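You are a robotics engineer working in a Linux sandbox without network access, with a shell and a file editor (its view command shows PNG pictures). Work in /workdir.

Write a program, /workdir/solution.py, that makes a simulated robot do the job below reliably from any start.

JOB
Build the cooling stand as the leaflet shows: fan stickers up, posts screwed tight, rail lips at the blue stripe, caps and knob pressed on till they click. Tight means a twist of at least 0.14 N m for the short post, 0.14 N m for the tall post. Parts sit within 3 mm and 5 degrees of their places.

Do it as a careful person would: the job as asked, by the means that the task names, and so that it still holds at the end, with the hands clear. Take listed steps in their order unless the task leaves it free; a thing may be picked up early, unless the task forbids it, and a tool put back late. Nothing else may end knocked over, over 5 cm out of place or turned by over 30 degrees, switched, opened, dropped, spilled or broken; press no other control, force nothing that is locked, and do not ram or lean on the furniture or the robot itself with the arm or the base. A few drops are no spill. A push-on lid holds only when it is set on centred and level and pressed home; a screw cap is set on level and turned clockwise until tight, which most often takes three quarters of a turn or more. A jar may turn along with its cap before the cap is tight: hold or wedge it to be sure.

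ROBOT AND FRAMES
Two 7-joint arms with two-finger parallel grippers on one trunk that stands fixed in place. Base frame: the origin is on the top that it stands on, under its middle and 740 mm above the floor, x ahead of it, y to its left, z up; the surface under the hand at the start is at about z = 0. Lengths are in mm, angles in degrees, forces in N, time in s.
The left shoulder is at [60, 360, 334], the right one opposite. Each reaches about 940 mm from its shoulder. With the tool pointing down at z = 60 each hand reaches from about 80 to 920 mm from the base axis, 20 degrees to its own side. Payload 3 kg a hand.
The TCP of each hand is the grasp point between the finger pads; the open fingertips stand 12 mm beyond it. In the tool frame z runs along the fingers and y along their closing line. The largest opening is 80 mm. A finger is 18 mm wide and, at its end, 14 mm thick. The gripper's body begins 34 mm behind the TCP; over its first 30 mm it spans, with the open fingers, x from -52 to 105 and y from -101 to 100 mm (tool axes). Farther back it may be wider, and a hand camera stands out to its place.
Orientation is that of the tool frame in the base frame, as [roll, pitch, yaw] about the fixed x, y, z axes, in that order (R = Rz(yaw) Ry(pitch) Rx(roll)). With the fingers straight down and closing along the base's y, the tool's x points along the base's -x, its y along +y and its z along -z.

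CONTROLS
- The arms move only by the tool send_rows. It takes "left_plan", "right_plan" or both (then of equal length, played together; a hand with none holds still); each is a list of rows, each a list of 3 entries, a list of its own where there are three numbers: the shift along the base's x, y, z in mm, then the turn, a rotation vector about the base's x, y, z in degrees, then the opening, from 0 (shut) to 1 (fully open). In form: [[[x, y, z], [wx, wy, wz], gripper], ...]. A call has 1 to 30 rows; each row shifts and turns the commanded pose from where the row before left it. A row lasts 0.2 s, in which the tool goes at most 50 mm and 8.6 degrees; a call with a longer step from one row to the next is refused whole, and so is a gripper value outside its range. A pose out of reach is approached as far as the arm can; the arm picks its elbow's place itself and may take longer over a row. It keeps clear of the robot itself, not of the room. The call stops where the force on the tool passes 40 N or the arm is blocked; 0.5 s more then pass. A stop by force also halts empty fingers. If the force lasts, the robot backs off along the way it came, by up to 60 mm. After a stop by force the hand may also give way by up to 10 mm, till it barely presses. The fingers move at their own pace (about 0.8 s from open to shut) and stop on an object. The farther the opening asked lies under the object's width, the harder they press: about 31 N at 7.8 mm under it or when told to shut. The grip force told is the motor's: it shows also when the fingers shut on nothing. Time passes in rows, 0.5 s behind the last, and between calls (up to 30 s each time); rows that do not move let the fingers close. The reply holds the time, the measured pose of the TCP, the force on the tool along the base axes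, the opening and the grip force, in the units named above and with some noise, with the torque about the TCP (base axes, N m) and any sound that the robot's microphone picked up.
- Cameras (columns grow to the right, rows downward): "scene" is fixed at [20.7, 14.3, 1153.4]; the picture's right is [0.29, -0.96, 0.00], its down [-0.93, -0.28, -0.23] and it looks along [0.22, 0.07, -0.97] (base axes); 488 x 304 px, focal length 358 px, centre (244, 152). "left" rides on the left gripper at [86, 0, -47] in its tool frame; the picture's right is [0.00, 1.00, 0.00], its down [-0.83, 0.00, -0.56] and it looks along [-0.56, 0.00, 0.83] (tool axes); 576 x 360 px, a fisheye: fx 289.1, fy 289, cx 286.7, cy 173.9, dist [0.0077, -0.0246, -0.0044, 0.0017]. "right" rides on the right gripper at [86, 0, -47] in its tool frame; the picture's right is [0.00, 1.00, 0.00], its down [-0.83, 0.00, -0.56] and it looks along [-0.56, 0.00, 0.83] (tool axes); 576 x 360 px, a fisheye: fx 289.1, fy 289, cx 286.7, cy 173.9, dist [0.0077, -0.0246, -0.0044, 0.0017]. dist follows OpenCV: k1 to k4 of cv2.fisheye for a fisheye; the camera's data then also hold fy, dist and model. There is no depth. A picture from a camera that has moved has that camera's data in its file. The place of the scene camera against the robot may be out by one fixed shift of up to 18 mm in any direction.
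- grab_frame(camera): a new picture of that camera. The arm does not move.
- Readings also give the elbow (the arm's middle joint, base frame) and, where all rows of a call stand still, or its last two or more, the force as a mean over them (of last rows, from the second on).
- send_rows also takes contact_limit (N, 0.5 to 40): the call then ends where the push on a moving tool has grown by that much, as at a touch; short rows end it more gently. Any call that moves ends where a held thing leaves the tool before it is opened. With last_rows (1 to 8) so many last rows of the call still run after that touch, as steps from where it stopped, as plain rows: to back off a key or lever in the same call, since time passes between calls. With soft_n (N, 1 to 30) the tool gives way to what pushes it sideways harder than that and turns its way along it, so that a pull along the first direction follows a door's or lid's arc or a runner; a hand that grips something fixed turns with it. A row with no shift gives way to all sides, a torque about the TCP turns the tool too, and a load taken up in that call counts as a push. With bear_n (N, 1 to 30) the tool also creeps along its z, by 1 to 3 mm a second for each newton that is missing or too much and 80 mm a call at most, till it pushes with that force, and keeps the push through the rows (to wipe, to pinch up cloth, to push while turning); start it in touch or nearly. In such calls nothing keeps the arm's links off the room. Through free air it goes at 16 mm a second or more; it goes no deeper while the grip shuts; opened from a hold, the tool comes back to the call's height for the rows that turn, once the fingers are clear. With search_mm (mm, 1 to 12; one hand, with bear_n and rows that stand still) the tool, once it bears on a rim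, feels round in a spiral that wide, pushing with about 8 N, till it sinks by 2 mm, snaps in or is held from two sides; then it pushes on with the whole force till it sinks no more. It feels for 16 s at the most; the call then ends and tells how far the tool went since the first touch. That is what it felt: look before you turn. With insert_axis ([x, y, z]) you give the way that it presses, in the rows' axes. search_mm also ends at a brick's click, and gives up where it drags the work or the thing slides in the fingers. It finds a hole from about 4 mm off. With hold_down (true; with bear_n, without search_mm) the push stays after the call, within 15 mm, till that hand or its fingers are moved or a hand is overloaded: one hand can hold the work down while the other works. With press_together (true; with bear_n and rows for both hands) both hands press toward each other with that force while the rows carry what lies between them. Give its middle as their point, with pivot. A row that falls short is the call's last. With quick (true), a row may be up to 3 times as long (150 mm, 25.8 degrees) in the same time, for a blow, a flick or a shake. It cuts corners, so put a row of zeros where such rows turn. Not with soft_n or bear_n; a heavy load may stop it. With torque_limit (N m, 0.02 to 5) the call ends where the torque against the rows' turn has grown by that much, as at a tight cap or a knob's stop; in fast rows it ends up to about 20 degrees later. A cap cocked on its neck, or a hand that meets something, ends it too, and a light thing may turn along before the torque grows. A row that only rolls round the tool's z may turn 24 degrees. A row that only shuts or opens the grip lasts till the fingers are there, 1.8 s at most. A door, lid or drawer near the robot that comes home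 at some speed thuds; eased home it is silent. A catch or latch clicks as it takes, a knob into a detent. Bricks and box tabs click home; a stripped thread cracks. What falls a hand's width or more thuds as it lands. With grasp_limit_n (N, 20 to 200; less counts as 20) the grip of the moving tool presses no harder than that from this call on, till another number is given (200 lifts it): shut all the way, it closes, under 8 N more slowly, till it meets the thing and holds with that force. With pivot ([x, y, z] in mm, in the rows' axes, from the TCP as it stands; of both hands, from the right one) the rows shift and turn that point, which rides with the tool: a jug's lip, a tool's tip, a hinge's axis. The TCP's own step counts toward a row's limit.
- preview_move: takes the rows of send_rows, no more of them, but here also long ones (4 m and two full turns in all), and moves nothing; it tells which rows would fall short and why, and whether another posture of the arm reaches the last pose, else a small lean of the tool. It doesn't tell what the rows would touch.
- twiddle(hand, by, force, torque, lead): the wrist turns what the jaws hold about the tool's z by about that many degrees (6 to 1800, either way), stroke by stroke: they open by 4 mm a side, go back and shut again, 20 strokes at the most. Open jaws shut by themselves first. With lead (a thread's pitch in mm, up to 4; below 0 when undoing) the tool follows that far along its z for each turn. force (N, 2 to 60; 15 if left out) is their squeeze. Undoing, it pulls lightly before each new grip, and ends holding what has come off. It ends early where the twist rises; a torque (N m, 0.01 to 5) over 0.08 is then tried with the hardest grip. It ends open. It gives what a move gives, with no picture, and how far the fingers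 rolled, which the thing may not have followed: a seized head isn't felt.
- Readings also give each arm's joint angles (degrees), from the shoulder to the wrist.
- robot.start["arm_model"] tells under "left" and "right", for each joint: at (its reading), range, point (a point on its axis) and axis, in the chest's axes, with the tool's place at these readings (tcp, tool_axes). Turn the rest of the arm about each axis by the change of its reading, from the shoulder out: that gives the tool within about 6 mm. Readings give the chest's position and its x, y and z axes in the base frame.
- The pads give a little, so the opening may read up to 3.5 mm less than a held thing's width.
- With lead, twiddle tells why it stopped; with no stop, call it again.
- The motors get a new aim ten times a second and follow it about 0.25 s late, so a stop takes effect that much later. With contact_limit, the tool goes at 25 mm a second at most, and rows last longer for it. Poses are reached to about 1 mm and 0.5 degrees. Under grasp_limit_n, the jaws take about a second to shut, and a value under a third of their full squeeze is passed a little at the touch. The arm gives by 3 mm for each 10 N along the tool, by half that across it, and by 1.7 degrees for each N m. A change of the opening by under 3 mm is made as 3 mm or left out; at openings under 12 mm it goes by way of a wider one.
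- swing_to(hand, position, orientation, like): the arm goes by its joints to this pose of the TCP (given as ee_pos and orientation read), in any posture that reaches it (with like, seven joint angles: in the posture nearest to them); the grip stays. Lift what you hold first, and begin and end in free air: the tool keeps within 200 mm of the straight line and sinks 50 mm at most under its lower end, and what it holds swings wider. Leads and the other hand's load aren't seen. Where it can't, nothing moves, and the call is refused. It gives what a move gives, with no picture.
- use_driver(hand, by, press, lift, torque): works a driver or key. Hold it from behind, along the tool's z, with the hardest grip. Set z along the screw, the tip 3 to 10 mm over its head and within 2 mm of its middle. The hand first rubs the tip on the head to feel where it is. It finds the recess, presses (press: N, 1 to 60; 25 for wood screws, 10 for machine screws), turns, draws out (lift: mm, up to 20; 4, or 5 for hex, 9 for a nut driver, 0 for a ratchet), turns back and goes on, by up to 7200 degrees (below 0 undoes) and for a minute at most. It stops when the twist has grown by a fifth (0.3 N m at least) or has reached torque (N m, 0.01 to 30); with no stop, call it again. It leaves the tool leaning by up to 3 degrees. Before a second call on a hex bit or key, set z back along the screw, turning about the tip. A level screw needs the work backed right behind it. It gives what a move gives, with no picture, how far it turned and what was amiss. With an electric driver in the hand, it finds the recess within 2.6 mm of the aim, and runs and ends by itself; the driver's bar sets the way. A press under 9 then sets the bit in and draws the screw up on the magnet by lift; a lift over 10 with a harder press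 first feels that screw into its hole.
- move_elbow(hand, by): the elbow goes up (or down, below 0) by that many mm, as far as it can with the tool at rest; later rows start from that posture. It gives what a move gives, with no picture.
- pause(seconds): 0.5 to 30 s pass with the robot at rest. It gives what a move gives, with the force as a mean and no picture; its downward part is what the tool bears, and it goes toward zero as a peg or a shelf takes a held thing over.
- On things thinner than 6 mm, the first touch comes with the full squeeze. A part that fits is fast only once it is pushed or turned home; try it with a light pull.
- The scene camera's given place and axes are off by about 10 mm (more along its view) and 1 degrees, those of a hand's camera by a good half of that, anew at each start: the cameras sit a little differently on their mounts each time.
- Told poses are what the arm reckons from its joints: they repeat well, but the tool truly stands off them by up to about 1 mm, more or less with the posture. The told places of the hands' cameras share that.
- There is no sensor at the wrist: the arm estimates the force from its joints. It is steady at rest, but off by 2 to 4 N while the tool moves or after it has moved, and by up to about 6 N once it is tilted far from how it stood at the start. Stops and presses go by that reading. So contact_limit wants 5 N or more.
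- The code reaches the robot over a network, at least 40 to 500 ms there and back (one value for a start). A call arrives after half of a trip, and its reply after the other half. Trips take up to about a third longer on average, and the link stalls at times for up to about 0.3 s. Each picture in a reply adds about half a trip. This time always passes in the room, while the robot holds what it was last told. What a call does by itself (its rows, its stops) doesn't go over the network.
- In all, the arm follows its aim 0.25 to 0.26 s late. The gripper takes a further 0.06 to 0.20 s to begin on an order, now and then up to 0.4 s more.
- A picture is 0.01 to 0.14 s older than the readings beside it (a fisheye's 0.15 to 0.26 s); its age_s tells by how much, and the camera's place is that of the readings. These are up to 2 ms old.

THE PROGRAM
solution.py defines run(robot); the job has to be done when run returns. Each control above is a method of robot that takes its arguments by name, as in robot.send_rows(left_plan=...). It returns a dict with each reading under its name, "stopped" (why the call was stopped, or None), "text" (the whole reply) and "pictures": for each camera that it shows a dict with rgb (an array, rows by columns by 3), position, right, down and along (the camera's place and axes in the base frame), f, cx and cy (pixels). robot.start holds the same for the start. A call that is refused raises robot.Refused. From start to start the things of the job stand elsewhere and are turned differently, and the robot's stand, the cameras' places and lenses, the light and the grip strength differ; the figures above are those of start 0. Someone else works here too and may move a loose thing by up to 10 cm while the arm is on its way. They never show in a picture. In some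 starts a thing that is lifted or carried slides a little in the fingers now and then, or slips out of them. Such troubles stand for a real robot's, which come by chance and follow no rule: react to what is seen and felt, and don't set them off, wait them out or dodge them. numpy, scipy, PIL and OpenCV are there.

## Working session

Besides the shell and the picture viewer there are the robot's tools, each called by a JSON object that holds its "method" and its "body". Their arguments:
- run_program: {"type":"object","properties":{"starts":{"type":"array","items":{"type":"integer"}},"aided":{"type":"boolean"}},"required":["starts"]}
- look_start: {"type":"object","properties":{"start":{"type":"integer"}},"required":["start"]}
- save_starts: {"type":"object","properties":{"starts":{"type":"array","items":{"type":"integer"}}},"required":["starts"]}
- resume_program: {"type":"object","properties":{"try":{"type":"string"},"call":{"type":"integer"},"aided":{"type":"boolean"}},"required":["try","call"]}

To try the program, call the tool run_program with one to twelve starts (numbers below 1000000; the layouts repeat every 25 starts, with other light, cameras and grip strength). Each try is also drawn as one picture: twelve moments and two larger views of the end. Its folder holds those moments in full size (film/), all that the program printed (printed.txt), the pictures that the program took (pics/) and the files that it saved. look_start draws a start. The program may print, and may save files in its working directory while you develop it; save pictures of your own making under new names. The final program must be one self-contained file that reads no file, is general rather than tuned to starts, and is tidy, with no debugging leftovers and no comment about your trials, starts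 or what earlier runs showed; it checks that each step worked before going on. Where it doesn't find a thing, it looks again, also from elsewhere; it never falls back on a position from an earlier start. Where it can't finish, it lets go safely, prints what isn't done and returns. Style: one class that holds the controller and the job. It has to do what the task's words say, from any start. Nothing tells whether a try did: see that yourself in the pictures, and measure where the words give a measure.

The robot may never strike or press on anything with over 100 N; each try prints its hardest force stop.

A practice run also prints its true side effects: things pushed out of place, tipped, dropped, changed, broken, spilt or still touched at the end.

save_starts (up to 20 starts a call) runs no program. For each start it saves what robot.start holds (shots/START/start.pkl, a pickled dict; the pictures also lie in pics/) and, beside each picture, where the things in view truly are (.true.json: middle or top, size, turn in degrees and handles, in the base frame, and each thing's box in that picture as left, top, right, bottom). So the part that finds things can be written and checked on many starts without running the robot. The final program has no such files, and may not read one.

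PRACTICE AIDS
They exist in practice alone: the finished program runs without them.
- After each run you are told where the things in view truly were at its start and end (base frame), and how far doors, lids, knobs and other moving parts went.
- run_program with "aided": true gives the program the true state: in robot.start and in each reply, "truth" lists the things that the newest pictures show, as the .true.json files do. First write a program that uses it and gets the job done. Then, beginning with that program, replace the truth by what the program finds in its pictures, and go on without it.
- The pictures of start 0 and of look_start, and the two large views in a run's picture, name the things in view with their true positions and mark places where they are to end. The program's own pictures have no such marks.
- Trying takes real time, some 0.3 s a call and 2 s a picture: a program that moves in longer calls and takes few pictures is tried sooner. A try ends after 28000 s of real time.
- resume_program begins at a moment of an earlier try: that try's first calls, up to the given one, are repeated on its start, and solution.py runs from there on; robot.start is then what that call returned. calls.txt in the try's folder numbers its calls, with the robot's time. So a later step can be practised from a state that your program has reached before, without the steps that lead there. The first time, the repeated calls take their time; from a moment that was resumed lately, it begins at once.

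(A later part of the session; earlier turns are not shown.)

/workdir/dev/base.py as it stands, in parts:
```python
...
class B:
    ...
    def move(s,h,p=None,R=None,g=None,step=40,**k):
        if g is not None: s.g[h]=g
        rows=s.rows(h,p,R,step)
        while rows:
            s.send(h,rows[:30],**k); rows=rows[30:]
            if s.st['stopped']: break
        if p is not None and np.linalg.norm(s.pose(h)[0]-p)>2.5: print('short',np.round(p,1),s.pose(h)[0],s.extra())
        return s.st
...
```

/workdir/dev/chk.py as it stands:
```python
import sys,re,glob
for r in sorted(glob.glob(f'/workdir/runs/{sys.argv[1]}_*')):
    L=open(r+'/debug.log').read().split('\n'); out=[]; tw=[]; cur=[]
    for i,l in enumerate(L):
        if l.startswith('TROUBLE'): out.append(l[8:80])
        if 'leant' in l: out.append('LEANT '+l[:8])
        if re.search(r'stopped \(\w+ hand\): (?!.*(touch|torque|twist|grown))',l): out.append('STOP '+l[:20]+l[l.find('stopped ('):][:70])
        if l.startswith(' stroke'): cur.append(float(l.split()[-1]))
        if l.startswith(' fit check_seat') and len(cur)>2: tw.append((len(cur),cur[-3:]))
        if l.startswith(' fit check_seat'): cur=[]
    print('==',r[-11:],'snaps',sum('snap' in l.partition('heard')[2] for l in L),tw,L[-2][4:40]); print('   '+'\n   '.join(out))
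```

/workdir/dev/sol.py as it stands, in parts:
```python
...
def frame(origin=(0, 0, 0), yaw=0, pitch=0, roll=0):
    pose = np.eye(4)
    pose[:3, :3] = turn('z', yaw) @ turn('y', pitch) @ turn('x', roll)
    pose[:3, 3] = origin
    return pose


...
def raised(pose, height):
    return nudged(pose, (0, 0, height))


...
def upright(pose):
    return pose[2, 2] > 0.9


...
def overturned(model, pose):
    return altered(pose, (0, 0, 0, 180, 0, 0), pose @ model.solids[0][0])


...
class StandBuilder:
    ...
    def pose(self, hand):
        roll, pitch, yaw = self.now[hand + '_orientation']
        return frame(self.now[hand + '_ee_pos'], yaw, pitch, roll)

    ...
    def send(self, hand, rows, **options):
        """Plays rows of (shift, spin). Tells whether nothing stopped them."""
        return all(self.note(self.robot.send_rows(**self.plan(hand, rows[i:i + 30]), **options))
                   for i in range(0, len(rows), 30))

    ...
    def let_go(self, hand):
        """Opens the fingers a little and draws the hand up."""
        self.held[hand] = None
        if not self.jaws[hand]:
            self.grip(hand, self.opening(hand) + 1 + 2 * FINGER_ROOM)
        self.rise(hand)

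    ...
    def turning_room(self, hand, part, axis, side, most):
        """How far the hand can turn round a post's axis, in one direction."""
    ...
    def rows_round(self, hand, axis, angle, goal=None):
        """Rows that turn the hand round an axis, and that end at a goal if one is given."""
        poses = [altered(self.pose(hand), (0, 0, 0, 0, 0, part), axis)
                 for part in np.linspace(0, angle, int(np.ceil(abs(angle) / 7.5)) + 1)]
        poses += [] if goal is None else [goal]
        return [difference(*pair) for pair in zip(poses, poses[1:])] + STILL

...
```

```bash
cd /workdir && cat src/a_geometry.py; cat dev/mk.sh
```

```text
"""Builds the laptop cooling stand in the leaflet's order: fans, guards, caps, knob, posts, rails.

Lengths are in mm and angles in degrees. A pose is a 4 x 4 matrix. A solid is (pose, half size, round): a box, or a
cylinder about its own z. A part's frame lies in the middle of its underside, as it sits in the finished stand.
"""
import heapq
import itertools
from operator import attrgetter
from types import SimpleNamespace as Record

import cv2
import numpy as np
from numpy.linalg import inv, norm
from scipy.optimize import least_squares
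from scipy.spatial.distance import cdist
from scipy.spatial.transform import Rotation
from scipy.stats import qmc

HANDS = ('left', 'right')
OTHER = {'left': 'right', 'right': 'left'}
STILL = [(np.zeros(3), np.zeros(3))]


# ---------------------------------------------------------------------------------------------------- geometry

def turn(axis, degrees):
    """Rotation matrices about a named axis, one for each angle."""
    angle = np.radians(np.asarray(degrees, float))
    i, j, k = np.roll([0, 1, 2], -'xyz'.index(axis))
    matrix = np.zeros(angle.shape + (3, 3))
    matrix[..., i, i] = 1
    matrix[..., j, j] = matrix[..., k, k] = np.cos(angle)
    matrix[..., k, j] = np.sin(angle)
    matrix[..., j, k] = -np.sin(angle)
    return matrix


def frame(origin=(0, 0, 0), yaw=0, pitch=0, roll=0):
    pose = np.eye(4)
    pose[:3, :3] = turn('z', yaw) @ turn('y', pitch) @ turn('x', roll)
    pose[:3, 3] = origin
    return pose


def tool_frame(origin, yaw, tilt=0):
    """A tool pose with the fingers down. At yaw 0 its camera looks along +x; a positive tilt raises the camera."""
    return frame(origin, yaw, tilt + 180)


def carry(pose, points):
    return np.asarray(points, float) @ pose[:3, :3].T + pose[:3, 3]


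def nudged(pose, shift, spin=(0, 0, 0)):
    """The pose shifted along the base axes and turned about its own origin by a rotation vector."""
    result = pose.copy()
    result[:3, :3] = cv2.Rodrigues(np.radians(spin))[0] @ pose[:3, :3]
    result[:3, 3] += shift
    return result


def altered(pose, x, pivot=None):
    """The pose moved by three shifts and three turns, along the axes of a pivot frame or else of its own."""
    pivot = pose if pivot is None else pivot
    return pivot @ nudged(np.eye(4), x[:3], x[3:6]) @ inv(pivot) @ pose


def raised(pose, height):
    return nudged(pose, (0, 0, height))


def backed(tool, length):
    """The tool pose drawn back as steeply as it can without moving along its closing line."""
    way = np.array([0, 0, 1]) - tool[2, 1] * tool[:3, 1]
    return nudged(tool, length * way / norm(way))


def difference(start, end):
    """The shift and the rotation vector that lead from one pose to another."""
    return end[:3, 3] - start[:3, 3], Rotation.from_matrix(end[:3, :3] @ start[:3, :3].T).as_rotvec(degrees=True)


def heading(vector):
    return np.degrees(np.arctan2(vector[1], vector[0]))


def box(length, width, bottom, top, x=0, y=0):
    return frame((x, y, (bottom + top) / 2)), np.array([length, width, top - bottom]) / 2, False


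def rod(diameter, bottom, top, x=0, y=0):
    return box(diameter, diameter, bottom, top, x, y)[:2] + (True,)


def placed(solids, pose):
    return [(pose @ own, half, is_round) for own, half, is_round in solids]


def in_solids(solids, points):
    """The points in each solid's own frame, and the solids' half sizes."""
    poses = np.array([solid[0] for solid in solids])
    axes = poses[:, :3, :3].transpose(1, 0, 2).reshape(3, -1)
    local = (points @ axes).reshape(points.shape[:-1] + (len(solids), 3))
    return local - np.einsum('ni,nij->nj', poses[:, :3, 3], poses[:, :3, :3]), np.array([solid[1] for solid in solids])


def distance(solids, points):
    """Signed distance from each point to the nearest solid."""
    if not solids:
        return np.full(points.shape[:-1], np.inf)
    local, half = in_solids(solids, points)
    is_round = np.array([solid[2] for solid in solids])
    x, y, z = np.moveaxis(np.abs(local), -1, 0)
    a, c = np.where(is_round, np.sqrt(x * x + y * y), x) - half[:, 0], z - half[:, 2]
    b = np.where(is_round, -np.inf, y - half[:, 1])
    outside = np.sqrt(np.maximum(a, 0) ** 2 + np.maximum(b, 0) ** 2 + np.maximum(c, 0) ** 2)
    return (outside + np.minimum(np.maximum(np.maximum(a, b), c), 0)).min(-1)


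def entries(solids, eye, points, margin=0.0):
    """At what share of the way from the eye to each point the line enters each solid, grown by the margin."""
    local, half = in_solids(solids, points)
    start, half = in_solids(solids, eye)[0], half + margin
    way = local - start + 1e-9
    is_round = np.array([solid[2] for solid in solids])
    near, far = (-np.sign(way) * half - start) / way, (np.sign(way) * half - start) / way
    a, b = (way[..., :2] ** 2).sum(-1), (way[..., :2] * start[:, :2]).sum(-1)
    square = b * b - a * ((start[:, :2] ** 2).sum(-1) - half[:, 0] ** 2)
    root = np.sign(square) * np.sqrt(np.abs(square))
    enter = np.where(is_round, (-b - root) / a, np.maximum(near[..., 0], near[..., 1]))
    leave = np.where(is_round, (-b + root) / a, np.minimum(far[..., 0], far[..., 1]))
    enter, leave = np.maximum(np.maximum(enter, near[..., 2]), 0), np.minimum(leave, far[..., 2])
    return np.where(enter < leave, enter, np.inf)


def hidden(solids, eye, points, margin=0.0):
    """Which of the points the solids hide from the eye."""
    if not solids or not len(points):
        return np.zeros(len(points), bool)
    return (entries(solids, eye, points, margin) < 1).any(-1)


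def corners(solid):
    """Points whose convex hull is the solid."""
    pose, half, is_round = solid
    angle = np.radians(np.arange(0, 360, 18))
    ring = np.c_[np.cos(angle), np.sin(angle)] if is_round else np.array([(1, 1), (-1, 1), (-1, -1), (1, -1)])
    return carry(pose, np.vstack([np.c_[ring, np.full(len(ring), side)] for side in (-1, 1)]) * half)


def spheres(*rows):
    """Rows of (xs, ys, zs, radius), each spread over all its combinations, as an array of x, y, z, radius."""
    return np.array([spot for row in rows for spot in itertools.product(*map(np.atleast_1d, row))], float)


# ---------------------------------------------------------------------------------------------------- the robot

SHOULDER = np.array([60.0, -360.0, 334.0])          # of the right arm; the left arm is its mirror image
MIRROR = np.array([1.0, -1.0, 1.0])
LINK_TWIST = (0, -90, 90, 90, -90, 90, 90)
LINK_OFFSET = np.array([[0, 0, 0], [0, 0, 0], [0, -316, 0], [82.5, 0, 0], [-82.5, 384, 0], [0, 0, 0], [88, 0, 0]])
JOINT_SIGN, JOINT_ZERO = np.array([1, 1, 1, -1, 1, -1, 1]), np.array([0, 0, 0, 0, 0, 180, 45])
TOOL_LENGTH, TOOL_TURN = 207, turn('z', 135)
HOME = np.array([0.0, -35.0, 0.0, 140.0, 0.0, 75.0, 0.0])
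WAITING = np.array([25.0, -12.0, 0.0, 152.0, 0.0, 40.0])
LINK_SPHERES = (
    spheres((0, (-80, -30), 0, 58)),
    spheres((0, 0, (30, 80), 58), (0, (-70, -130, -190), 0, 60)),
    spheres((0, 0, -70, 60), (82, (20, 60), 0, 56)),
    spheres((0, 0, (20, 60), 56), (-82, (60, 110), 0, 58)),
    spheres((0, 0, -220, 55), (0, 52, -175, 45), (0, 85, (-125, -70), 36), (0, (30, 80), 0, 52)),
    spheres((0, 0, 9, 52), (88, (-20, 35), 0, 50)))
ARM_RADII = np.concatenate([link[:, 3] for link in LINK_SPHERES])
ARM_LINKS = np.concatenate([np.full(len(link), i) for i, link in enumerate(LINK_SPHERES)])
HAND_BODY = spheres(((-13, 13), np.linspace(-95, 95, 14), -41, 11), (0, np.linspace(-78, 78, 6), (-64, -88), 31),
                    (92, 0, -66, 22), (55, 0, -83, 14), (-47, (-11, 11), (-51, -76), 8),
                    (0, 0, (-135, -170), 49), (0, (-68, 68), -130, 28))
CAMERA_STAND = [rod(116, 0, 58), rod(60, 0, 90), box(190, 60, 82, 101, -26),
                (frame((-4, 0, 100), 0, -10) @ frame((0, 0, 450)), np.array([20, 20, 450.0]), True)]
ARM_BASE = {hand: [box(166, 190, 0, 30, -11, y), box(154, 150, 0, 140, -17, y), rod(150, 0, 145, 60, y),
                   rod(122, 0, 395, 60, y)] for hand, y in zip(HANDS, (360, -360))}
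BASE_COLUMNS = [rod(150, 0, 145, 60, y) for y in (360, -360)]
SCREENS = CAMERA_STAND + [box(204, 72, 82, 104, -26)] + ARM_BASE['left'] + ARM_BASE['right']


def link_turn(index, angle):
    return turn('x', LINK_TWIST[index]) @ turn('z', angle)


def arm_frames(hand, joints):
    """Origins and axes of the seven links and of the tool, for one posture or many."""
    angles = np.asarray(joints) * JOINT_SIGN + JOINT_ZERO
    origin, axes, links = SHOULDER + np.zeros(angles.shape[:-1] + (3,)), np.eye(3), []
    for i in range(7):
        origin, axes = origin + axes @ LINK_OFFSET[i], axes @ link_turn(i, angles[..., i])
        links.append((origin, axes))
    side = MIRROR if hand == 'left' else np.ones(3)
    links.append((origin + axes[..., 2] * TOOL_LENGTH, axes @ TOOL_TURN * side))
    return [(origin * side, axes * side[:, None]) for origin, axes in links]


def tool_pose(hand, joints):
    pose = np.eye(4)
    pose[:3, 3], pose[:3, :3] = arm_frames(hand, joints)[-1]
    return pose


def on_link(link, points):
    origin, axes = link
    return points[:, :3] @ np.swapaxes(axes, -1, -2) + origin[..., None, :]


def arm_points(links):
    return np.concatenate([on_link(link, shape) for link, shape in zip(links, LINK_SPHERES)], axis=-2)


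def arm_spheres(hand, joints):
    """Middles and radii of spheres that cover an arm and its open hand."""
    links, shape = arm_frames(hand, joints), np.vstack([HAND_BODY, spheres((0, (-40, 40), -10, 28))])
    return np.vstack([arm_points(links), on_link(links[-1], shape)]), np.r_[ARM_RADII, shape[:, 3]]


def parked(hand, spot):
    """A posture in which an arm leaves the most room for the other one to work at a spot."""
    away = spot[:2] * (MIRROR[:2] if hand == 'left' else 1) - SHOULDER[:2]
    if norm(away) > 340:
        return np.array([-15.0 if hand == 'left' else 0.0, -55, 0, 120, 0, 90, 0])
    bearing = 15 * np.round(heading(away) / 15)
    if hand == 'left' and bearing > 50:
        return np.array([bearing - 180, -10, 0, 110, 0, 80, 0])
    return np.array([np.clip(bearing, -15, 45 if hand == 'left' else 15), -65, 0, 110, 0, 90, 0])


def sphere_gap(points, radii, others, other_radii):
    """The least gap between each set of spheres and one other set."""
    gaps = cdist(points.reshape(-1, 3), others) - other_radii
    return (gaps.min(1).reshape(points.shape[:-1]) - radii).min(-1)


def finger_points(opening):
    """Small spheres over both fingers."""
    one = spheres(((-9, 0, 9), (0, 7, 14), (12, 3), 1), ((-9, 9), (0, 15), -6, 1), ((-4, 4), (15, 20), (-17, -27), 7.5))
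    one[:, 1] += opening / 2
    return np.vstack([one, one * [1, -1, 1, 1]])


def finger_solids(opening):
    """What the hand hides from its own camera."""
    return [box(46, 206, -110, -33)] + [solid for side in (-1, 1) for solid in (
        box(18, 15, -8, 12, 0, side * (opening / 2 + 7.5)), box(22, 20, -22, -4, 0, side * (opening / 2 + 15)),
        box(22, 16, -34, -20, 0, side * (opening / 2 + 20)))]


def postures(hand, pose, limits, step=4.0):
    """The joint angles that give a tool pose, for a spread of angles of the last joint."""
    side = MIRROR if hand == 'left' else np.ones(3)
    tcp, axes = pose[:3, 3] * side, pose[:3, :3] * side * side[:, None]
    in_plane = heading(tcp - SHOULDER) - heading(axes[:, 1]) + 90
    last = np.arange(limits[6, 0] + (in_plane - limits[6, 0]) % step, limits[6, 1], step) + JOINT_ZERO[6]
    a7, branch = np.tile(last, 2), np.repeat([1, -1], len(last))
    link6 = axes @ TOOL_TURN.T @ link_turn(6, a7).transpose(0, 2, 1)
    wrist = tcp - TOOL_LENGTH * axes[:, 2] - link6 @ LINK_OFFSET[6] - SHOULDER
    upper, fore = np.hypot(316, 82.5), np.hypot(384, 82.5)
    with np.errstate(invalid='ignore'):
        elbow = np.arccos((upper ** 2 + fore ** 2 - (wrist ** 2).sum(1)) / (2 * upper * fore))
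        a4 = np.degrees(elbow + np.arctan2(316, 82.5) + np.arctan2(384, 82.5)) - 360
        in4 = np.array([82.5, 0, 316]) @ link_turn(3, a4) + LINK_OFFSET[4]
        in6 = np.einsum('ni,nij->nj', wrist, link6)
        a6 = np.degrees(np.arctan2(in6[:, 0], in6[:, 1]) + branch * np.arccos(in4[:, 1] / norm(in6[:, :2], axis=1)))
    link5 = link6 @ link_turn(5, a6).transpose(0, 2, 1)
    in5 = np.einsum('ni,nij->nj', wrist, link5) * np.sign(in4[:, :1])
    a5 = np.degrees(np.arctan2(-in5[:, 1], in5[:, 0]))
    link3 = link5 @ (link_turn(3, a4) @ link_turn(4, a5)).transpose(0, 2, 1)
    found = []
    for s in (1, -1):
        a1, a3 = np.arctan2(s * link3[:, 1, 2], s * link3[:, 0, 2]), np.arctan2(s * link3[:, 2, 1], -s * link3[:, 2, 0])
        shoulder = np.degrees([a1, s * np.arccos(np.clip(link3[:, 2, 2], -1, 1)), a3])
        found.append((np.c_[shoulder.T, a4, a5, a6 % 360, a7] - JOINT_ZERO) * JOINT_SIGN)
    found = np.vstack(found)
    return found[((found > limits[:, 0] + 3) & (found < limits[:, 1] - 3)).all(1)]
#!/bin/bash
cd /workdir; cat src/*.py "$@" > solution.py; cat src/*.py > dev/sol.py; python3 -m py_compile solution.py
```

```bash
cd /workdir && sed -n 150,327p src/b_parts.py; sed -n 1,100p src/c_recognise.py
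```

```text
def apart(part, model, pose):
    """How far a model at a pose is from the middle of a part."""
    return distance(placed(model.solids, pose), middle(part.model, part.pose)[None])[0]


def resting(model, pose, floor=0.0):
    """The pose lowered onto a level surface."""
    return raised(pose, floor + 0.3 - carry(pose, model.hull)[:, 2].min())


def footing(model, pose):
    """What points up in the part's frame once it has toppled to rest, and how near it is to a tipping point."""
    up = pose[2, :3]
    axes = np.array([up * [1, 1, 0] + 1e-9, up * [0, 0, 1] + 1e-9]) if model.round else np.diag(up + 1e-9)
    loads = norm(axes / model.size, axis=1)
    best, second = np.argsort(-loads)[:2]
    up = model.upended if axes[best, 2] < 0 else axes[best]
    return up / norm(up), loads[second] / loads[best]


def levelled(model, pose):
    """The pose turned about the part's middle, as it would topple."""
    up = pose[:3, :3] @ footing(model, pose)[0]
    axis = np.cross(up, (0, 0, 1))
    spin = axis * np.degrees(np.arctan2(norm(axis), up[2])) / (norm(axis) + 1e-12)
    return altered(pose, np.r_[0, 0, 0, spin], frame(middle(model, pose)))


def lean_of(model, pose):
    return norm(difference(pose, levelled(model, pose))[1])


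def overturned(model, pose):
    return altered(pose, (0, 0, 0, 180, 0, 0), pose @ model.solids[0][0])


def settled(model, pose):
    """The pose in which the part comes to rest when it is let go on the table."""
    return resting(model, levelled(model, pose))


def stands(model, pose):
    return upright(levelled(model, pose))


# ---------------------------------------------------------------------------------------------------- grips and pushes

FINGER_ROOM, HOVER, DOWN = 5, 60, [0, 0, -1]
TILTS = ((0,), (15, -15), (30, -30), (45,), (55, -32))              # of the hand, in the order in which they are tried
EASY_TILTS = sum(TILTS[:3], ())
FLIPS = ((-32, 58), (50, -40), (-25, 48))                           # pairs of tilts that turn a part onto its next face
SHOVES = list(itertools.product(range(0, 360, 90), EASY_TILTS + TILTS[3]))      # yaws and tilts of a pushing hand
UNDERHAND = ((180, 32), (0, -32))                                   # the same with the fingertips ahead, as a wedge
RAKES = [frame((-12, 0, 0), side) @ frame((-4, 0, 1.8), 0, -slope) @ frame((145, 0, 0), end)
         for side in (-90, 90) for slope in (18, 30) for end in (0, 180)]       # a held rail, ready to push along x
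ROLL = 29                                                           # how far the hand can lean sideways at the table
STROKE = range(15, 121, 15)                                         # the angles along one stroke of screwing
COST, HARD = attrgetter('cost'), 30


def headroom(tilt):
    """How high over a level surface the TCP of a tilted hand has to stay."""
    return np.interp(tilt, (-45, -32, -15, 0, 15, 45, 52, 60), (33.5, 17.3, 16, 14, 16, 17, 18.5, 24))


def tilt_of(tool):
    return np.degrees(np.arctan2(tool[2, 0], -tool[2, 2]))


def release_pose(rest, grip):
    """The part's pose when it is let go: at rest, unless the hand cannot come down that far."""
    tool = rest @ grip
    return raised(rest, max(headroom(tilt_of(tool)) - tool[2, 3], 0))


def section(model, grip):
    """Where the part begins and ends along the closing line, as far as it lies between the fingers."""
    body, *others = (carry(inv(grip), hull) for hull in model.hulls)
    across = np.vstack([body] + [hull for hull in others if hull[:, 0].min() < 14 and hull[:, 0].max() > -14])[:, 1]
    return across.min(), across.max()


def span(model, grip):
    return np.ptp(section(model, grip))


def easiest(options):
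    """The option that costs least, or None if all are too hard."""
    return min((option for option in options if option.cost < HARD), key=COST, default=None)


def pairs_of(tilts):
    """Tilts for taking a part and for setting it down the same way up."""
    return [(tilt, tilt) for tilt in tilts]


def facings(model, pose):
    """The headings along which a part at rest can be taken or pushed."""
    level = abs(pose[2, 2]) > 0.7
    return heading(pose[:, 0 if level else 2]) + np.arange(0, 360, 15 if model.round and level else 90)


def swept(model, pose, shift):
    """Points on a part's edges, at steps along a straight way."""
    return carry(pose, model.edges[::3, 0]) + np.linspace(0, shift, 13)[:, None]


def grips(model, pose, tilt, after, twist=0, offset=0, rise=0, lean=0):
    """Tool poses in the part's frame that take it with one tilt to its faces and can set it down with another.

    In a tight spot the grip may be twisted, offset by a share of the way to the part's end, higher, or lean sideways.
    """
    pose = settled(model, pose)
    hull, side, level = carry(pose, model.hull), np.sign(after - tilt), abs(pose[2, 2]) > 0.7
    centre, floor, top = middle(model, pose), hull[:, 2].min(), hull[:, 2].max()
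    height = floor + rise + max(model.hold if upright(pose) else centre[2] - floor, headroom(tilt))
    if height - 14.5 > (centre[2] - 3 if model.round and not level else top - 5):
        return []
    yaws, half = facings(model, pose) + twist, model.size[0 if level else 2] / 2
    if side and not level:
        yaws = [yaws[1 + side]]
    along = -side * np.clip(headroom(after) + 1 - half, 0, half - 1)
    if not side and tilt in TILTS[-1]:
        along = np.sign(tilt) * min(0.72 * min(half, model.size[0] / 2) + 1, 19)
    found = []
    for yaw in yaws:
        ahead = turn('z', yaw)[:, 0]
        tool = tool_frame(np.r_[centre[:2], height] + (along + offset * np.ptp(hull @ ahead) / 2) * ahead, yaw, tilt)
        tool = nudged(tool, (0, 0, 0), lean * ahead)
        across = section(model, inv(pose) @ tool)
        if np.ptp(across) < 76 and (distance(placed(model.solids, pose), carry(tool, HAND_BODY[:, :3]))
                                    > HAND_BODY[:, 3] + 2).all():
            found.append(inv(pose) @ tool @ frame((0, np.mean(across), 0)))
    return [grip for grip in found if not side or lands_well(model, grip, after)]


def odd_grips(model, pose, lanes):
    """Sets of (twist, offset, rise, lean) for a part that the usual grips do not reach, the mildest first.

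    A small part may also be taken square to the headings of some narrow lanes.
    """
    square, small = model.size[0] > 100 or (model.round and upright(pose)), model.size.max() <= 20
    twists = [0] if square else [0, 15, -15, 30, -30, 45] if small else [0, 15, -15]
    twists += [(lane - facings(model, pose)[0] + 45) % 90 - 45 for lane in lanes if small]
    offsets = np.linspace(-0.7, 0.7, 7) * (1.25 if lanes and small else 1)
    leans = [(0, 0), (1.4, 0), (4.5, 8), (4.5, -8)]
    leans += [(0, lean) for lean in (-40, -20, 20, 40) if lean_of(model, pose) > 12]
    changes = [(twist, offset, *lean) for twist in twists for offset in offsets for lean in leans]
    oddness = np.round(np.abs(changes) @ (1 / 30, 4, 1 / 2, 1 / 20))
    return [np.array(changes)[oddness == step] for step in np.unique(oddness)]


def fingertips(yaw, tilt):
    """The shut hand, ready to push along x."""
    tool, points = tool_frame((0, 0, headroom(tilt)), yaw, tilt), finger_points(0)
    return nudged(tool, (-carry(tool, points[points[:, 3] == 1, :3])[:, 0].max(), 0, 0))


def push_of(part, pose, yaw, length, lead, cost):
    """A push over the table along a heading, which begins by some lead behind the part."""
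    way = frame((*middle(part.model, pose)[:2], 0), yaw)
    back = section(part.model, inv(pose) @ way @ frame(yaw=-90))[0]
    return Record(part=part, behind=way @ frame((back - lead, 0, 0)), lead=lead * way[:3, 0], cost=cost + lead / 20,
                  shift=(length + lead) * way[:3, 0])


def tipping_edge(pose):
    """For a rail on its side, a frame whose z is the edge over which it tips onto its underside."""
    return frame((*pose[:2, 3], 0), heading(-pose[:, 2]), 0, -90)


def lands_well(model, grip, tilt):
    """Whether a part that is let go from a tilted hand has only a little way to fall, and no doubt which way."""
    rest = resting(model, tool_frame((0, 0, 0), 0, tilt) @ inv(grip))
    fall = release_pose(rest, grip)[2, 3] - rest[2, 3]
    return footing(model, rest)[1] < 0.5 and fall < 7 and middle(model, rest)[2] < 40


# ---------------------------------------------------------------------------------------------------- fallen parts

NEAR, FAR = 40, 270                                 # reaches of the search for a lost part
CUBE_TURNS = Rotation.create_group('O')


def rays(view):
    """Points 1 mm from the camera, seen through every second pixel."""
    bent = (np.moveaxis(np.indices(view.rgb.shape[:2])[::-1, ::2, ::2], 0, -1) + 0.5 - view.centre) / view.focal
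    radius, angles = norm(bent, axis=-1, keepdims=True), np.linspace(0, 1.3, 60)
    angle = np.interp(radius, angles * np.polyval([*view.dist[::-1], 1], angles ** 2), angles)
    return carry(view.camera, np.dstack([bent / radius * np.sin(angle), np.cos(angle)]))


def morph(image, how, size):
    return cv2.morphologyEx(image, how, cv2.getStructuringElement(cv2.MORPH_ELLIPSE, (size, size)))


def grille(view):
    """How much each pixel lies in a fine pattern like that of a guard."""
    light = blurred(view.rgb.min(2), 0.6)
    high, low = morph(light, cv2.MORPH_CLOSE, 9), morph(light, cv2.MORPH_OPEN, 9)
    pattern = morph((high - low) / (high + 0.5 * np.exp(view.tint[2])), cv2.MORPH_CLOSE, 3)
    return ramp(morph(pattern, cv2.MORPH_OPEN, 15), 0.06, 0.2)


def darkness(view, ground, step):
    """How much darker each pixel is than the bare ground round it."""
    light = tints(view.rgb, 0.9)[..., 2]
    shade = light - np.median(light[ground]) if ground.any() else 0 * light
    for _ in range(3):
        weight = ground * (shade > -step) * (shade < 2 * step) + np.float32(1e-4)
        shade = light - blurred(light * weight, 30) / blurred(weight, 30)
    return ramp(-shade, step, 2.5 * step)


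def add_evidence(view, model, plate, known):
    """Notes for each pixel how much it looks like the part, and how far away the known thing behind it is."""
    solids = [box(3000, 3000, -50, 0)] + placed(MODELS['plate'].solids + PLATE_MARKS, plate) + known + view.blockers
    hits = np.vstack([np.float32(entries(solids, view.camera[:3, 3], rows, 0.5))
                      for rows in np.array_split(rays(view), 20)])
    depth, first, over_plate = (layer.repeat(2, 0).repeat(2, 1)
                                for layer in (hits.min(-1).clip(0, 2000), hits.argmin(-1), hits[..., 1] < np.inf))
    colours = dict(view.colours)
    colours['grey'] = grille(view)
    colours['black'] = (np.where(over_plate, darkness(view, first == 1, 0.14), darkness(view, first == 0, 0.28))
                        * (1 - colours['blue']) * (1 - colours['red']) * (1 - 0.4 * colours['green']))
    likeness = np.minimum(sum(colours[name] for name in model.colours), 1)
    view.evidence = np.float32(np.dstack([likeness * (0.6 + 0.4 * cv2.erode(np.float32(first < 2), None)), depth]))


def evidence_at(view, points):
    """The pixels of points, how much the picture looks like the part there, and whether nothing known hides them."""
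    local = carry(inv(view.camera), points)
    pixels = project(view, local)
    likeness, depth = np.moveaxis(sample(view.evidence, pixels), -1, 0)
    return pixels, likeness, in_picture(view, pixels) & (norm(local, axis=-1) < depth + 2.5)


def likely_spots(views, low, high, count, chance):
    """Random spots over a stretch of the table, most of them where all the pictures look like the part."""
    grid, odds = np.moveaxis(np.mgrid[low[0]:high[0]:4, low[1]:high[1]:4, 4:110:4], (3, 0), (0, 3)), []
    for level in grid:
        likeness, seen = np.swapaxes([evidence_at(view, level)[1:] for view in views], 0, 1)
        odds.append((likeness * seen).sum(0) / (seen.sum(0) + 0.5))
    best = np.argsort(odds, axis=None)[-4000:]
    odds = np.ravel(odds)[best].astype(float) ** 5 + 1e-9
    return grid.reshape(-1, 3)[chance.choice(best, count, p=odds / odds.sum())]


def rate(views, model, known, spots, turns, gradients=(), bonus=0.0):
    """How well the part explains the pictures at each of many poses: by the patch it covers and by its edges.

    A pose in which it lies level earns the bonus, and one inside a known thing is marked down.
    """
    axes, centre = turns.as_matrix().transpose(0, 2, 1), middle(model, np.eye(4))
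    skin, outward = (model.skin[:, 0] - centre) @ axes + spots[:, None], model.skin[:, 1] @ axes
    edges = model.edges[np.random.default_rng(0).permutation(len(model.edges))[:240]]
    rim, along, one, other = (edges[:, 0] - centre) @ axes + spots[:, None], *(edges[:, i] @ axes for i in (1, 2, 3))
    total = 0
    for view, products in itertools.zip_longest(views, gradients):
        eye = view.camera[:3, 3] - spots
        _, likeness, seen = evidence_at(view, skin)
        facing = np.maximum(np.einsum('nij,nj->ni', outward, eye / norm(eye, axis=1, keepdims=True)), 0)
        total = total + 7.3 * (facing * seen * (likeness - 0.45)).mean(1)
        if products is not None:
            eye = view.camera[:3, 3] - rim
            pixels, _, seen = evidence_at(view, rim)
            way = project(view, carry(inv(view.camera), rim + 0.1 * along)) - pixels
            sharp = sharpness(sample(products, pixels), way / (norm(way, axis=-1, keepdims=True) + 1e-9))
            seen &= ((one * eye).sum(-1) > 0) != ((other * eye).sum(-1) > 0)
            total = total + 3 * (seen * (sharp - 0.3)).mean(1) / model.shown
    up = np.abs(axes[..., 2])
    level = np.maximum(up[:, 2], norm(up[:, :2], axis=1)) if model.round else up.max(1)
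    cores = (model.cores - centre) @ axes + spots[:, None]
    sunk = (np.minimum(distance(known, cores), cores[..., 2]) < 1).any(1)
    return total / len(views) + bonus * ramp(level, 0.96, 1) ** 3 - 3 * sunk
```

```bash
cd /workdir && grep -c "TROUBLE BUG" runs/0[23]*/debug.log | grep -v ":0"; grep -h -A30 "TROUBLE BUG" runs/0[23]*/debug.log | grep "Error\|error" | sort | uniq -c; cat > dev/exp_fast.py <<'E'

class Exp(Dbg):
    flipped=False; tricked=0
    def survey(s):
        super().survey()
        if not s.flipped:
            s.flipped=True
            for p in s.parts:
                if 'post' in p.kind and not upright(p.pose): p.pose=overturned(p.model,p.pose)
    def thread_on(s,move):
        super().thread_on(move)
        if move.seat.screwed and s.tricked<2:
            s.tricked+=1; h,p,t=move.hand,move.part,move.seat
            axis=frame((s.pose(h)@p.grasp)[:3,3]); s.send(h,s.rows_round(h,axis,-s.turning_room(h,p,axis,-1,30)))
            t.part=None; p.seated=False
            if s.tricked==2: s.let_go(h); p.pose=raised(p.pose,4)
            raise RuntimeError('injected: judged not on')
    def build(s):
        s.seats=[t for t in s.seats]
        for t in s.seats: t.done=not t.screwed and t.kind!='fan'
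        super().build()
BUILDER=Exp
E
bash dev/mk.sh dev/dbg.py dev/exp_fast.py
```

```text
(no output)
```

{"method": "run_program", "body": {"starts": [68,47], "aided": true}}

```text
start 68: the program ran to its end; ended at 1794 s after 942 calls; force stops 1, the hardest at 40 N; side effects: none; picture: runs/035_start68/film.png
truly, at the start (base frame, mm): cooler plate middle [300.0, 0.0, 27.0], turned -90.0 degrees; small fan middle [274.0, 221.0, 8.0], turned -132.0 degrees; fan guard middle [360.0, 220.0, 16.0], turned -90.0 degrees; small fan middle [273.0, 311.0, 8.0], turned 29.0 degrees; fan guard middle [360.0, 305.0, 16.0], turned -90.0 degrees; small fan middle [280.0, 420.0, 8.0], turned 155.0 degrees; fan guard middle [360.0, 390.0, 16.0], turned -90.0 degrees; lipped rail middle [462.0, 282.0, 14.0], turned -92.0 degrees; plain rail middle [456.0, -322.0, 7.0], turned -89.0 degrees; pin cap middle [207.0, -180.0, 7.0], turned -160.0 degrees; pin cap middle [369.0, -182.0, 7.0], turned 179.0 degrees; pin cap middle [216.0, -320.0, 7.0], turned -116.0 degrees; pin cap middle [362.0, -336.0, 7.0], turned -71.0 degrees; pin cap middle [364.0, -393.0, 7.0], turned 176.0 degrees; pin cap middle [400.0, -396.0, 7.0], turned 36.0 degrees; short post middle [299.0, -209.0, 13.0], turned -111.0 degrees
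truly, at the end (base frame, mm): cooler plate middle [294.0, 1.0, 27.0], turned -90.0 degrees; small fan middle [295.0, 76.0, 32.0], turned -180.0 degrees; fan guard middle [360.0, 220.0, 16.0], turned -90.0 degrees; small fan middle [295.0, 1.0, 32.0], turned 0.0 degrees; fan guard middle [360.0, 305.0, 16.0], turned -90.0 degrees; small fan middle [294.0, -75.0, 32.0], turned -180.0 degrees; fan guard middle [360.0, 390.0, 16.0], turned -90.0 degrees; lipped rail middle [462.0, 282.0, 14.0], turned -92.0 degrees; plain rail middle [456.0, -322.0, 7.0], turned -89.0 degrees; pin cap middle [207.0, -180.0, 7.0], turned -160.0 degrees; pin cap middle [369.0, -182.0, 7.0], turned 179.0 degrees; pin cap middle [216.0, -320.0, 7.0], turned -116.0 degrees; pin cap middle [362.0, -336.0, 7.0], turned -71.0 degrees; pin cap middle [364.0, -393.0, 7.0], turned 176.0 degrees; pin cap middle [400.0, -396.0, 7.0], turned 36.0 degrees; short post middle [222.0, 129.0, 50.0], turned 96.0 degrees
The stand is built.

start 47: the program ran to its end; ended at 1824 s after 932 calls; force stops 0; side effects: none; picture: runs/035_start47/film.png
truly, at the start (base frame, mm): cooler plate middle [294.0, 94.0, 27.0], turned -96.0 degrees; small fan middle [205.0, 312.0, 8.0], turned 128.0 degrees; fan guard middle [360.0, 320.0, 16.0], turned -90.0 degrees; small fan middle [294.0, 342.0, 8.0], turned -91.0 degrees; fan guard middle [360.0, 405.0, 16.0], turned -90.0 degrees; small fan middle [289.0, 483.0, 8.0], turned 9.0 degrees; fan guard middle [363.0, 479.0, 16.0], turned -87.0 degrees; lipped rail middle [426.0, 417.0, 14.0], turned -89.0 degrees; plain rail middle [450.0, -240.0, 7.0], turned -86.0 degrees; pin cap middle [254.0, -93.0, 7.0], turned -143.0 degrees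; pin cap middle [284.0, -145.0, 7.0], turned -172.0 degrees; pin cap middle [281.0, -208.0, 7.0], turned 20.0 degrees; short post middle [375.0, -116.0, 13.0], turned 175.0 degrees; short post middle [357.0, -177.0, 13.0], turned 112.0 degrees; tall post middle [342.0, -261.0, 13.0], turned -50.0 degrees; tall post middle [351.0, -396.0, 13.0], turned 119.0 degrees
truly, at the end (base frame, mm): cooler plate middle [292.0, 96.0, 27.0], turned -96.0 degrees; small fan middle [284.0, 22.0, 32.0], turned -5.0 degrees; fan guard middle [360.0, 320.0, 16.0], turned -90.0 degrees; small fan middle [299.0, 171.0, 32.0], turned -96.0 degrees; fan guard middle [360.0, 405.0, 16.0], turned -90.0 degrees; small fan middle [292.0, 96.0, 32.0], turned 85.0 degrees; fan guard middle [363.0, 479.0, 16.0], turned -87.0 degrees; lipped rail middle [426.0, 417.0, 14.0], turned -89.0 degrees; plain rail middle [450.0, -240.0, 7.0], turned -86.0 degrees; pin cap middle [254.0, -93.0, 7.0], turned -143.0 degrees; pin cap middle [284.0, -145.0, 7.0], turned -172.0 degrees; pin cap middle [281.0, -208.0, 7.0], turned 20.0 degrees; pin cap middle [180.0, -306.0, 7.0], turned -68.0 degrees; pin cap middle [258.0, -259.0, 7.0], turned -90.0 degrees; short post middle [233.0, 231.0, 50.0], turned -173.0 degrees; short post middle [207.0, -24.0, 50.0], turned 40.0 degrees
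The stand is built.
```

```bash
cd /workdir; python dev/chk.py 035; for r in 035_start68 035_start47; do echo == $r; grep "TROUBLE\|MOVE\|SEEK\|ONWARD\|fit close_in .* post" runs/$r/debug.log | grep -v " fan " | cut -c1-150; done
```

```text
== 035_start47 snaps 0 [(14, [0.22, 0.26, 0.25]), (14, [0.23, 0.2, 0.19]), (15, [0.26, 0.24, 0.3]), (14, [0.3, 0.21, 0.23])] 1823.8 1943s real 237s cpu 932 calls
   #202 v34 the short post seems to lie the other way round
   #326 v55 injected: judged not on
   #328 v55 the short post is fast on the plate
   #501 v73 injected: judged not on
   #513 v74 the short post is fast on the plate
   #592 v77 the tall post seems to lie the other way round
   #766 v95 the tall post seems to lie the other way round
== 035_start68 snaps 0 [(14, [0.51, 0.16, 0.19]), (14, [0.21, 0.23, 0.23]), (16, [0.25, 0.19, 0.21]), (16, [0.17, 0.25, 0.23])] 1793.7 2091s real 210s cpu 942 calls
   #150 v27 the short post seems to lie the other way round
   #241 v41 injected: judged not on
   #244 v41 the short post is fast on the plate
   #322 v44 the short post seems to lie the other way round
   #386 v56 the right arm finds no clear way
   #458 v63 injected: judged not on
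   #474 v64 the short post is fast on the plate
   #671 v72 the tall post seems to lie the other way round
   #694 v76 the tall post is no longer where it was
== 035_start68
MOVE #145 set_down short post at [ 300. -205.   13.] l3 (0, 0) [ 290. -186.   13.]
TROUBLE #150 v27 the short post seems to lie the other way round
SEEK 1 #166 v28-32 12s short post [ 300. -205.   13.] (40, 270) (2.5, [301.0, -205.0, 13.0]) [('short post', [301, -205, 13], [-0.33, 0.94, 0.0])]
MOVE #166 set_down short post at [ 301. -205.   13.] l14 (-32, 58) [290. 205.   0.]
SEEK 2 #213 v35-39 12s short post [290. 205.  21.] (40, 270) (2.2, [302.0, 180.0, 21.0]) [('short post', [302, 180, 21], 'up')]
MOVE #213 seat_part short post at [302. 180.  21.] r1 (0, 0)
TROUBLE #241 v41 injected: judged not on
TROUBLE #244 v41 the short post is fast on the plate
MOVE #317 set_down short post at [ 362. -245.   13.] r8 (-32, 58) [ 364. -249.    0.]
TROUBLE #322 v44 the short post seems to lie the other way round
SEEK 3 #340 v45-49 11s short post [ 362. -245.   13.] (40, 270) (2.6, [362.0, -245.0, 13.0]) [('short post', [362, -245, 13], [-0.99, -0.1, 0.0])]
MOVE #340 set_down short post at [ 362. -245.   13.] l1 (0, 0) [ 380. -235.   13.]
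SEEK 4 #381 v52-56 12s short post [ 362. -245.   13.] (40, 270) (2.5, [361.0, -243.0, 13.0]) [('short post', [361, -242, 13], [-0.38, 0.93, 0.0])]
MOVE #381 set_down short post at [ 361. -242.   13.] r19 (-32, 58) [ 363. -247.    0.]
TROUBLE #386 v56 the right arm finds no clear way
MOVE #386 set_down short post at [ 361. -242.   13.] l20 (-32, 58) [ 565. -330.    0.]
SEEK 5 #431 v59-61 8s short post [ 565. -330.   21.] (40, 270) (2.7, [567.0, -329.0, 20.0]) [('short post', [567, -329, 20], 'up')]
MOVE #431 seat_part short post at [ 567. -329.   20.] r9 (0, 0)
TROUBLE #458 v63 injected: judged not on
MOVE #458 seat_part short post at [ 226. -126.   49.] l0 (0, 0)
TROUBLE #474 v64 the short post is fast on the plate
MOVE #548 seat_part tall post at [ 307. -313.   33.] l4 (0, 0)
MOVE #661 set_down tall post at [ 224. -385.   13.] l11 (-15, -15) [ 366. -241.   13.]
TROUBLE #671 v72 the tall post seems to lie the other way round
SEEK 6 #688 v73-75 6s tall post [ 224. -385.   13.] (40, 270) (2.5, [223.0, -385.0, 12.0]) [('tall post', [224, -385, 13], [-0.31, 0.95, 0.0])]
MOVE #688 set_down tall post at [ 224. -385.   13.] l5 (-32, 58) [ 354. -272.    0.]
TROUBLE #694 v76 the tall post is no longer where it was
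SEEK 7 #722 v77-80 9s tall post [ 224. -385.   13.] [270] (2.5, [224.0, -385.0, 12.0]) []
SEEK 8 #741 v81-83 7s tall post [ 224. -385.   13.] [40] (2.5, [224.0, -385.0, 13.0]) [('tall post', [224, -384, 13], [-0.45, 0.89, 0.0])]
MOVE #741 set_down tall post at [ 224. -384.   13.] r14 (-15, -15) [ 331. -238.   13.]
SEEK 9 #785 v86-90 13s tall post [ 348. -266.   13.] (40, 270) (2.8, [350.0, -265.0, 13.0]) [('tall post', [350, -265, 13], [-0.23, 0.97, 0.0])]
MOVE #785 set_down tall post at [ 350. -265.   13.] r6 (-32, 58) [ 347. -269.    0.]
SEEK 10 #825 v93-97 12s tall post [ 347. -269.   33.] (40, 270) (2.4, [348.0, -268.0, 32.0]) [('tall post', [348, -269, 32], 'up')]
MOVE #825 seat_part tall post at [ 348. -269.   32.] l1 (0, 0)
== 035_start47
MOVE #192 set_down short post at [ 379. -116.   13.] l1 (0, 0) [ 361. -105.   13.]
TROUBLE #202 v34 the short post seems to lie the other way round
SEEK 2 #219 v35-39 13s short post [ 379. -116.   13.] (40, 270) (2.6, [379.0, -116.0, 12.0]) [('short post', [379, -116, 13], [-1.0, 0.07, 0.0])]
MOVE #219 set_down short post at [ 379. -116.   13.] l3 (0, 0) [ 369. -134.   13.]
SEEK 3 #254 v42-46 12s short post [ 379. -116.   13.] (40, 270) (2.7, [381.0, -117.0, 13.0]) [('short post', [381, -117, 13], [-0.99, 0.12, 0.0])]
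MOVE #254 set_down short post at [ 381. -117.   13.] l5 (-32, 58) [198. -86.   0.]
SEEK 4 #292 v49-53 12s short post [198. -86.  21.] (40, 270) (2.4, [197.0, -85.0, 21.0]) [('short post', [197, -85, 21], 'up')]
MOVE #292 seat_part short post at [197. -85.  21.] r10 (0, 0)
TROUBLE #326 v55 injected: judged not on
TROUBLE #328 v55 the short post is fast on the plate
MOVE #402 set_down short post at [ 358. -182.   13.] l0 (0, 0) [ 371. -204.   13.]
SEEK 5 #442 v60-64 12s short post [ 361. -185.   13.] (40, 270) (2.8, [359.0, -186.0, 13.0]) [('short post', [359, -186, 13], [-0.37, 0.93, 0.0])]
MOVE #442 set_down short post at [ 359. -186.   13.] l5 (-32, 58) [ 357. -190.    0.]
SEEK 6 #478 v67-71 9s short post [ 357. -190.   21.] (40, 270) (2.5, [357.0, -189.0, 21.0]) [('short post', [357, -189, 21], 'up')]
MOVE #478 seat_part short post at [ 357. -189.   21.] l2 (0, 0)
TROUBLE #501 v73 injected: judged not on
MOVE #501 seat_part short post at [209. -26.  49.] l1 (0, 0)
TROUBLE #513 v74 the short post is fast on the plate
MOVE #587 set_down tall post at [ 339. -258.   13.] l4 (-32, 58) [ 348. -274.    0.]
TROUBLE #592 v77 the tall post seems to lie the other way round
SEEK 7 #608 v78-82 11s tall post [ 339. -258.   13.] (40, 270) (2.9, [339.0, -258.0, 13.0]) [('tall post', [339, -258, 13], [-0.45, 0.89, 0.0])]
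MOVE #608 set_down tall post at [ 339. -258.   13.] r6 (-32, 58) [ 348. -274.    0.]
SEEK 8 #650 v85-89 14s tall post [ 348. -274.   33.] (40, 270) (2.7, [347.0, -275.0, 32.0]) [('tall post', [347, -275, 33], 'up')]
MOVE #650 seat_part tall post at [ 347. -275.   33.] l5 (0, 0)
MOVE #760 set_down tall post at [ 353. -400.   13.] r5 (-32, 58) [ 348. -274.    0.]
TROUBLE #766 v95 the tall post seems to lie the other way round
SEEK 9 #786 v96-100 10s tall post [ 353. -400.   13.] (40, 270) (2.6, [353.0, -401.0, 13.0]) [('tall post', [353, -400, 13], [0.1, 1.0, 0.0])]
MOVE #786 set_down tall post at [ 353. -400.   13.] l4 (-32, 58) [ 348. -274.    0.]
SEEK 10 #830 v103-107 13s tall post [ 348. -274.   33.] (40, 270) (2.5, [346.0, -274.0, 33.0]) [('tall post', [346, -274, 33], 'up')]
MOVE #830 seat_part tall post at [ 346. -274.   33.] l2 (0, 0)
```

```bash
cd /workdir && grep "stopped" runs/035_start68/debug.log | grep -v "changed by as much\|torque grew" | cut -c1-420; grep "fit close_in tall post v76" runs/035_start68/debug.log; python dev/dump.py 2 full+ 035_start68:72,76
```

```text
  #110 send_rows right_=(1, [0.0, 0.0, 0.0], [0.0, 0.0, 0.0], 0.75) -> t214.6 [301.0, -0.2, 39.7] [179.8, -0.1, -90.4] F[1.6, -1.5, 1.2] T-0.01 w53.2 g0.1 q[44, 20, 10, 148, -14, 13, -23] stopped in row 1 (right hand): the force on the tool passed its limit at 40 N (the readings are from after the stop); the commanded pose is now the measured one
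```

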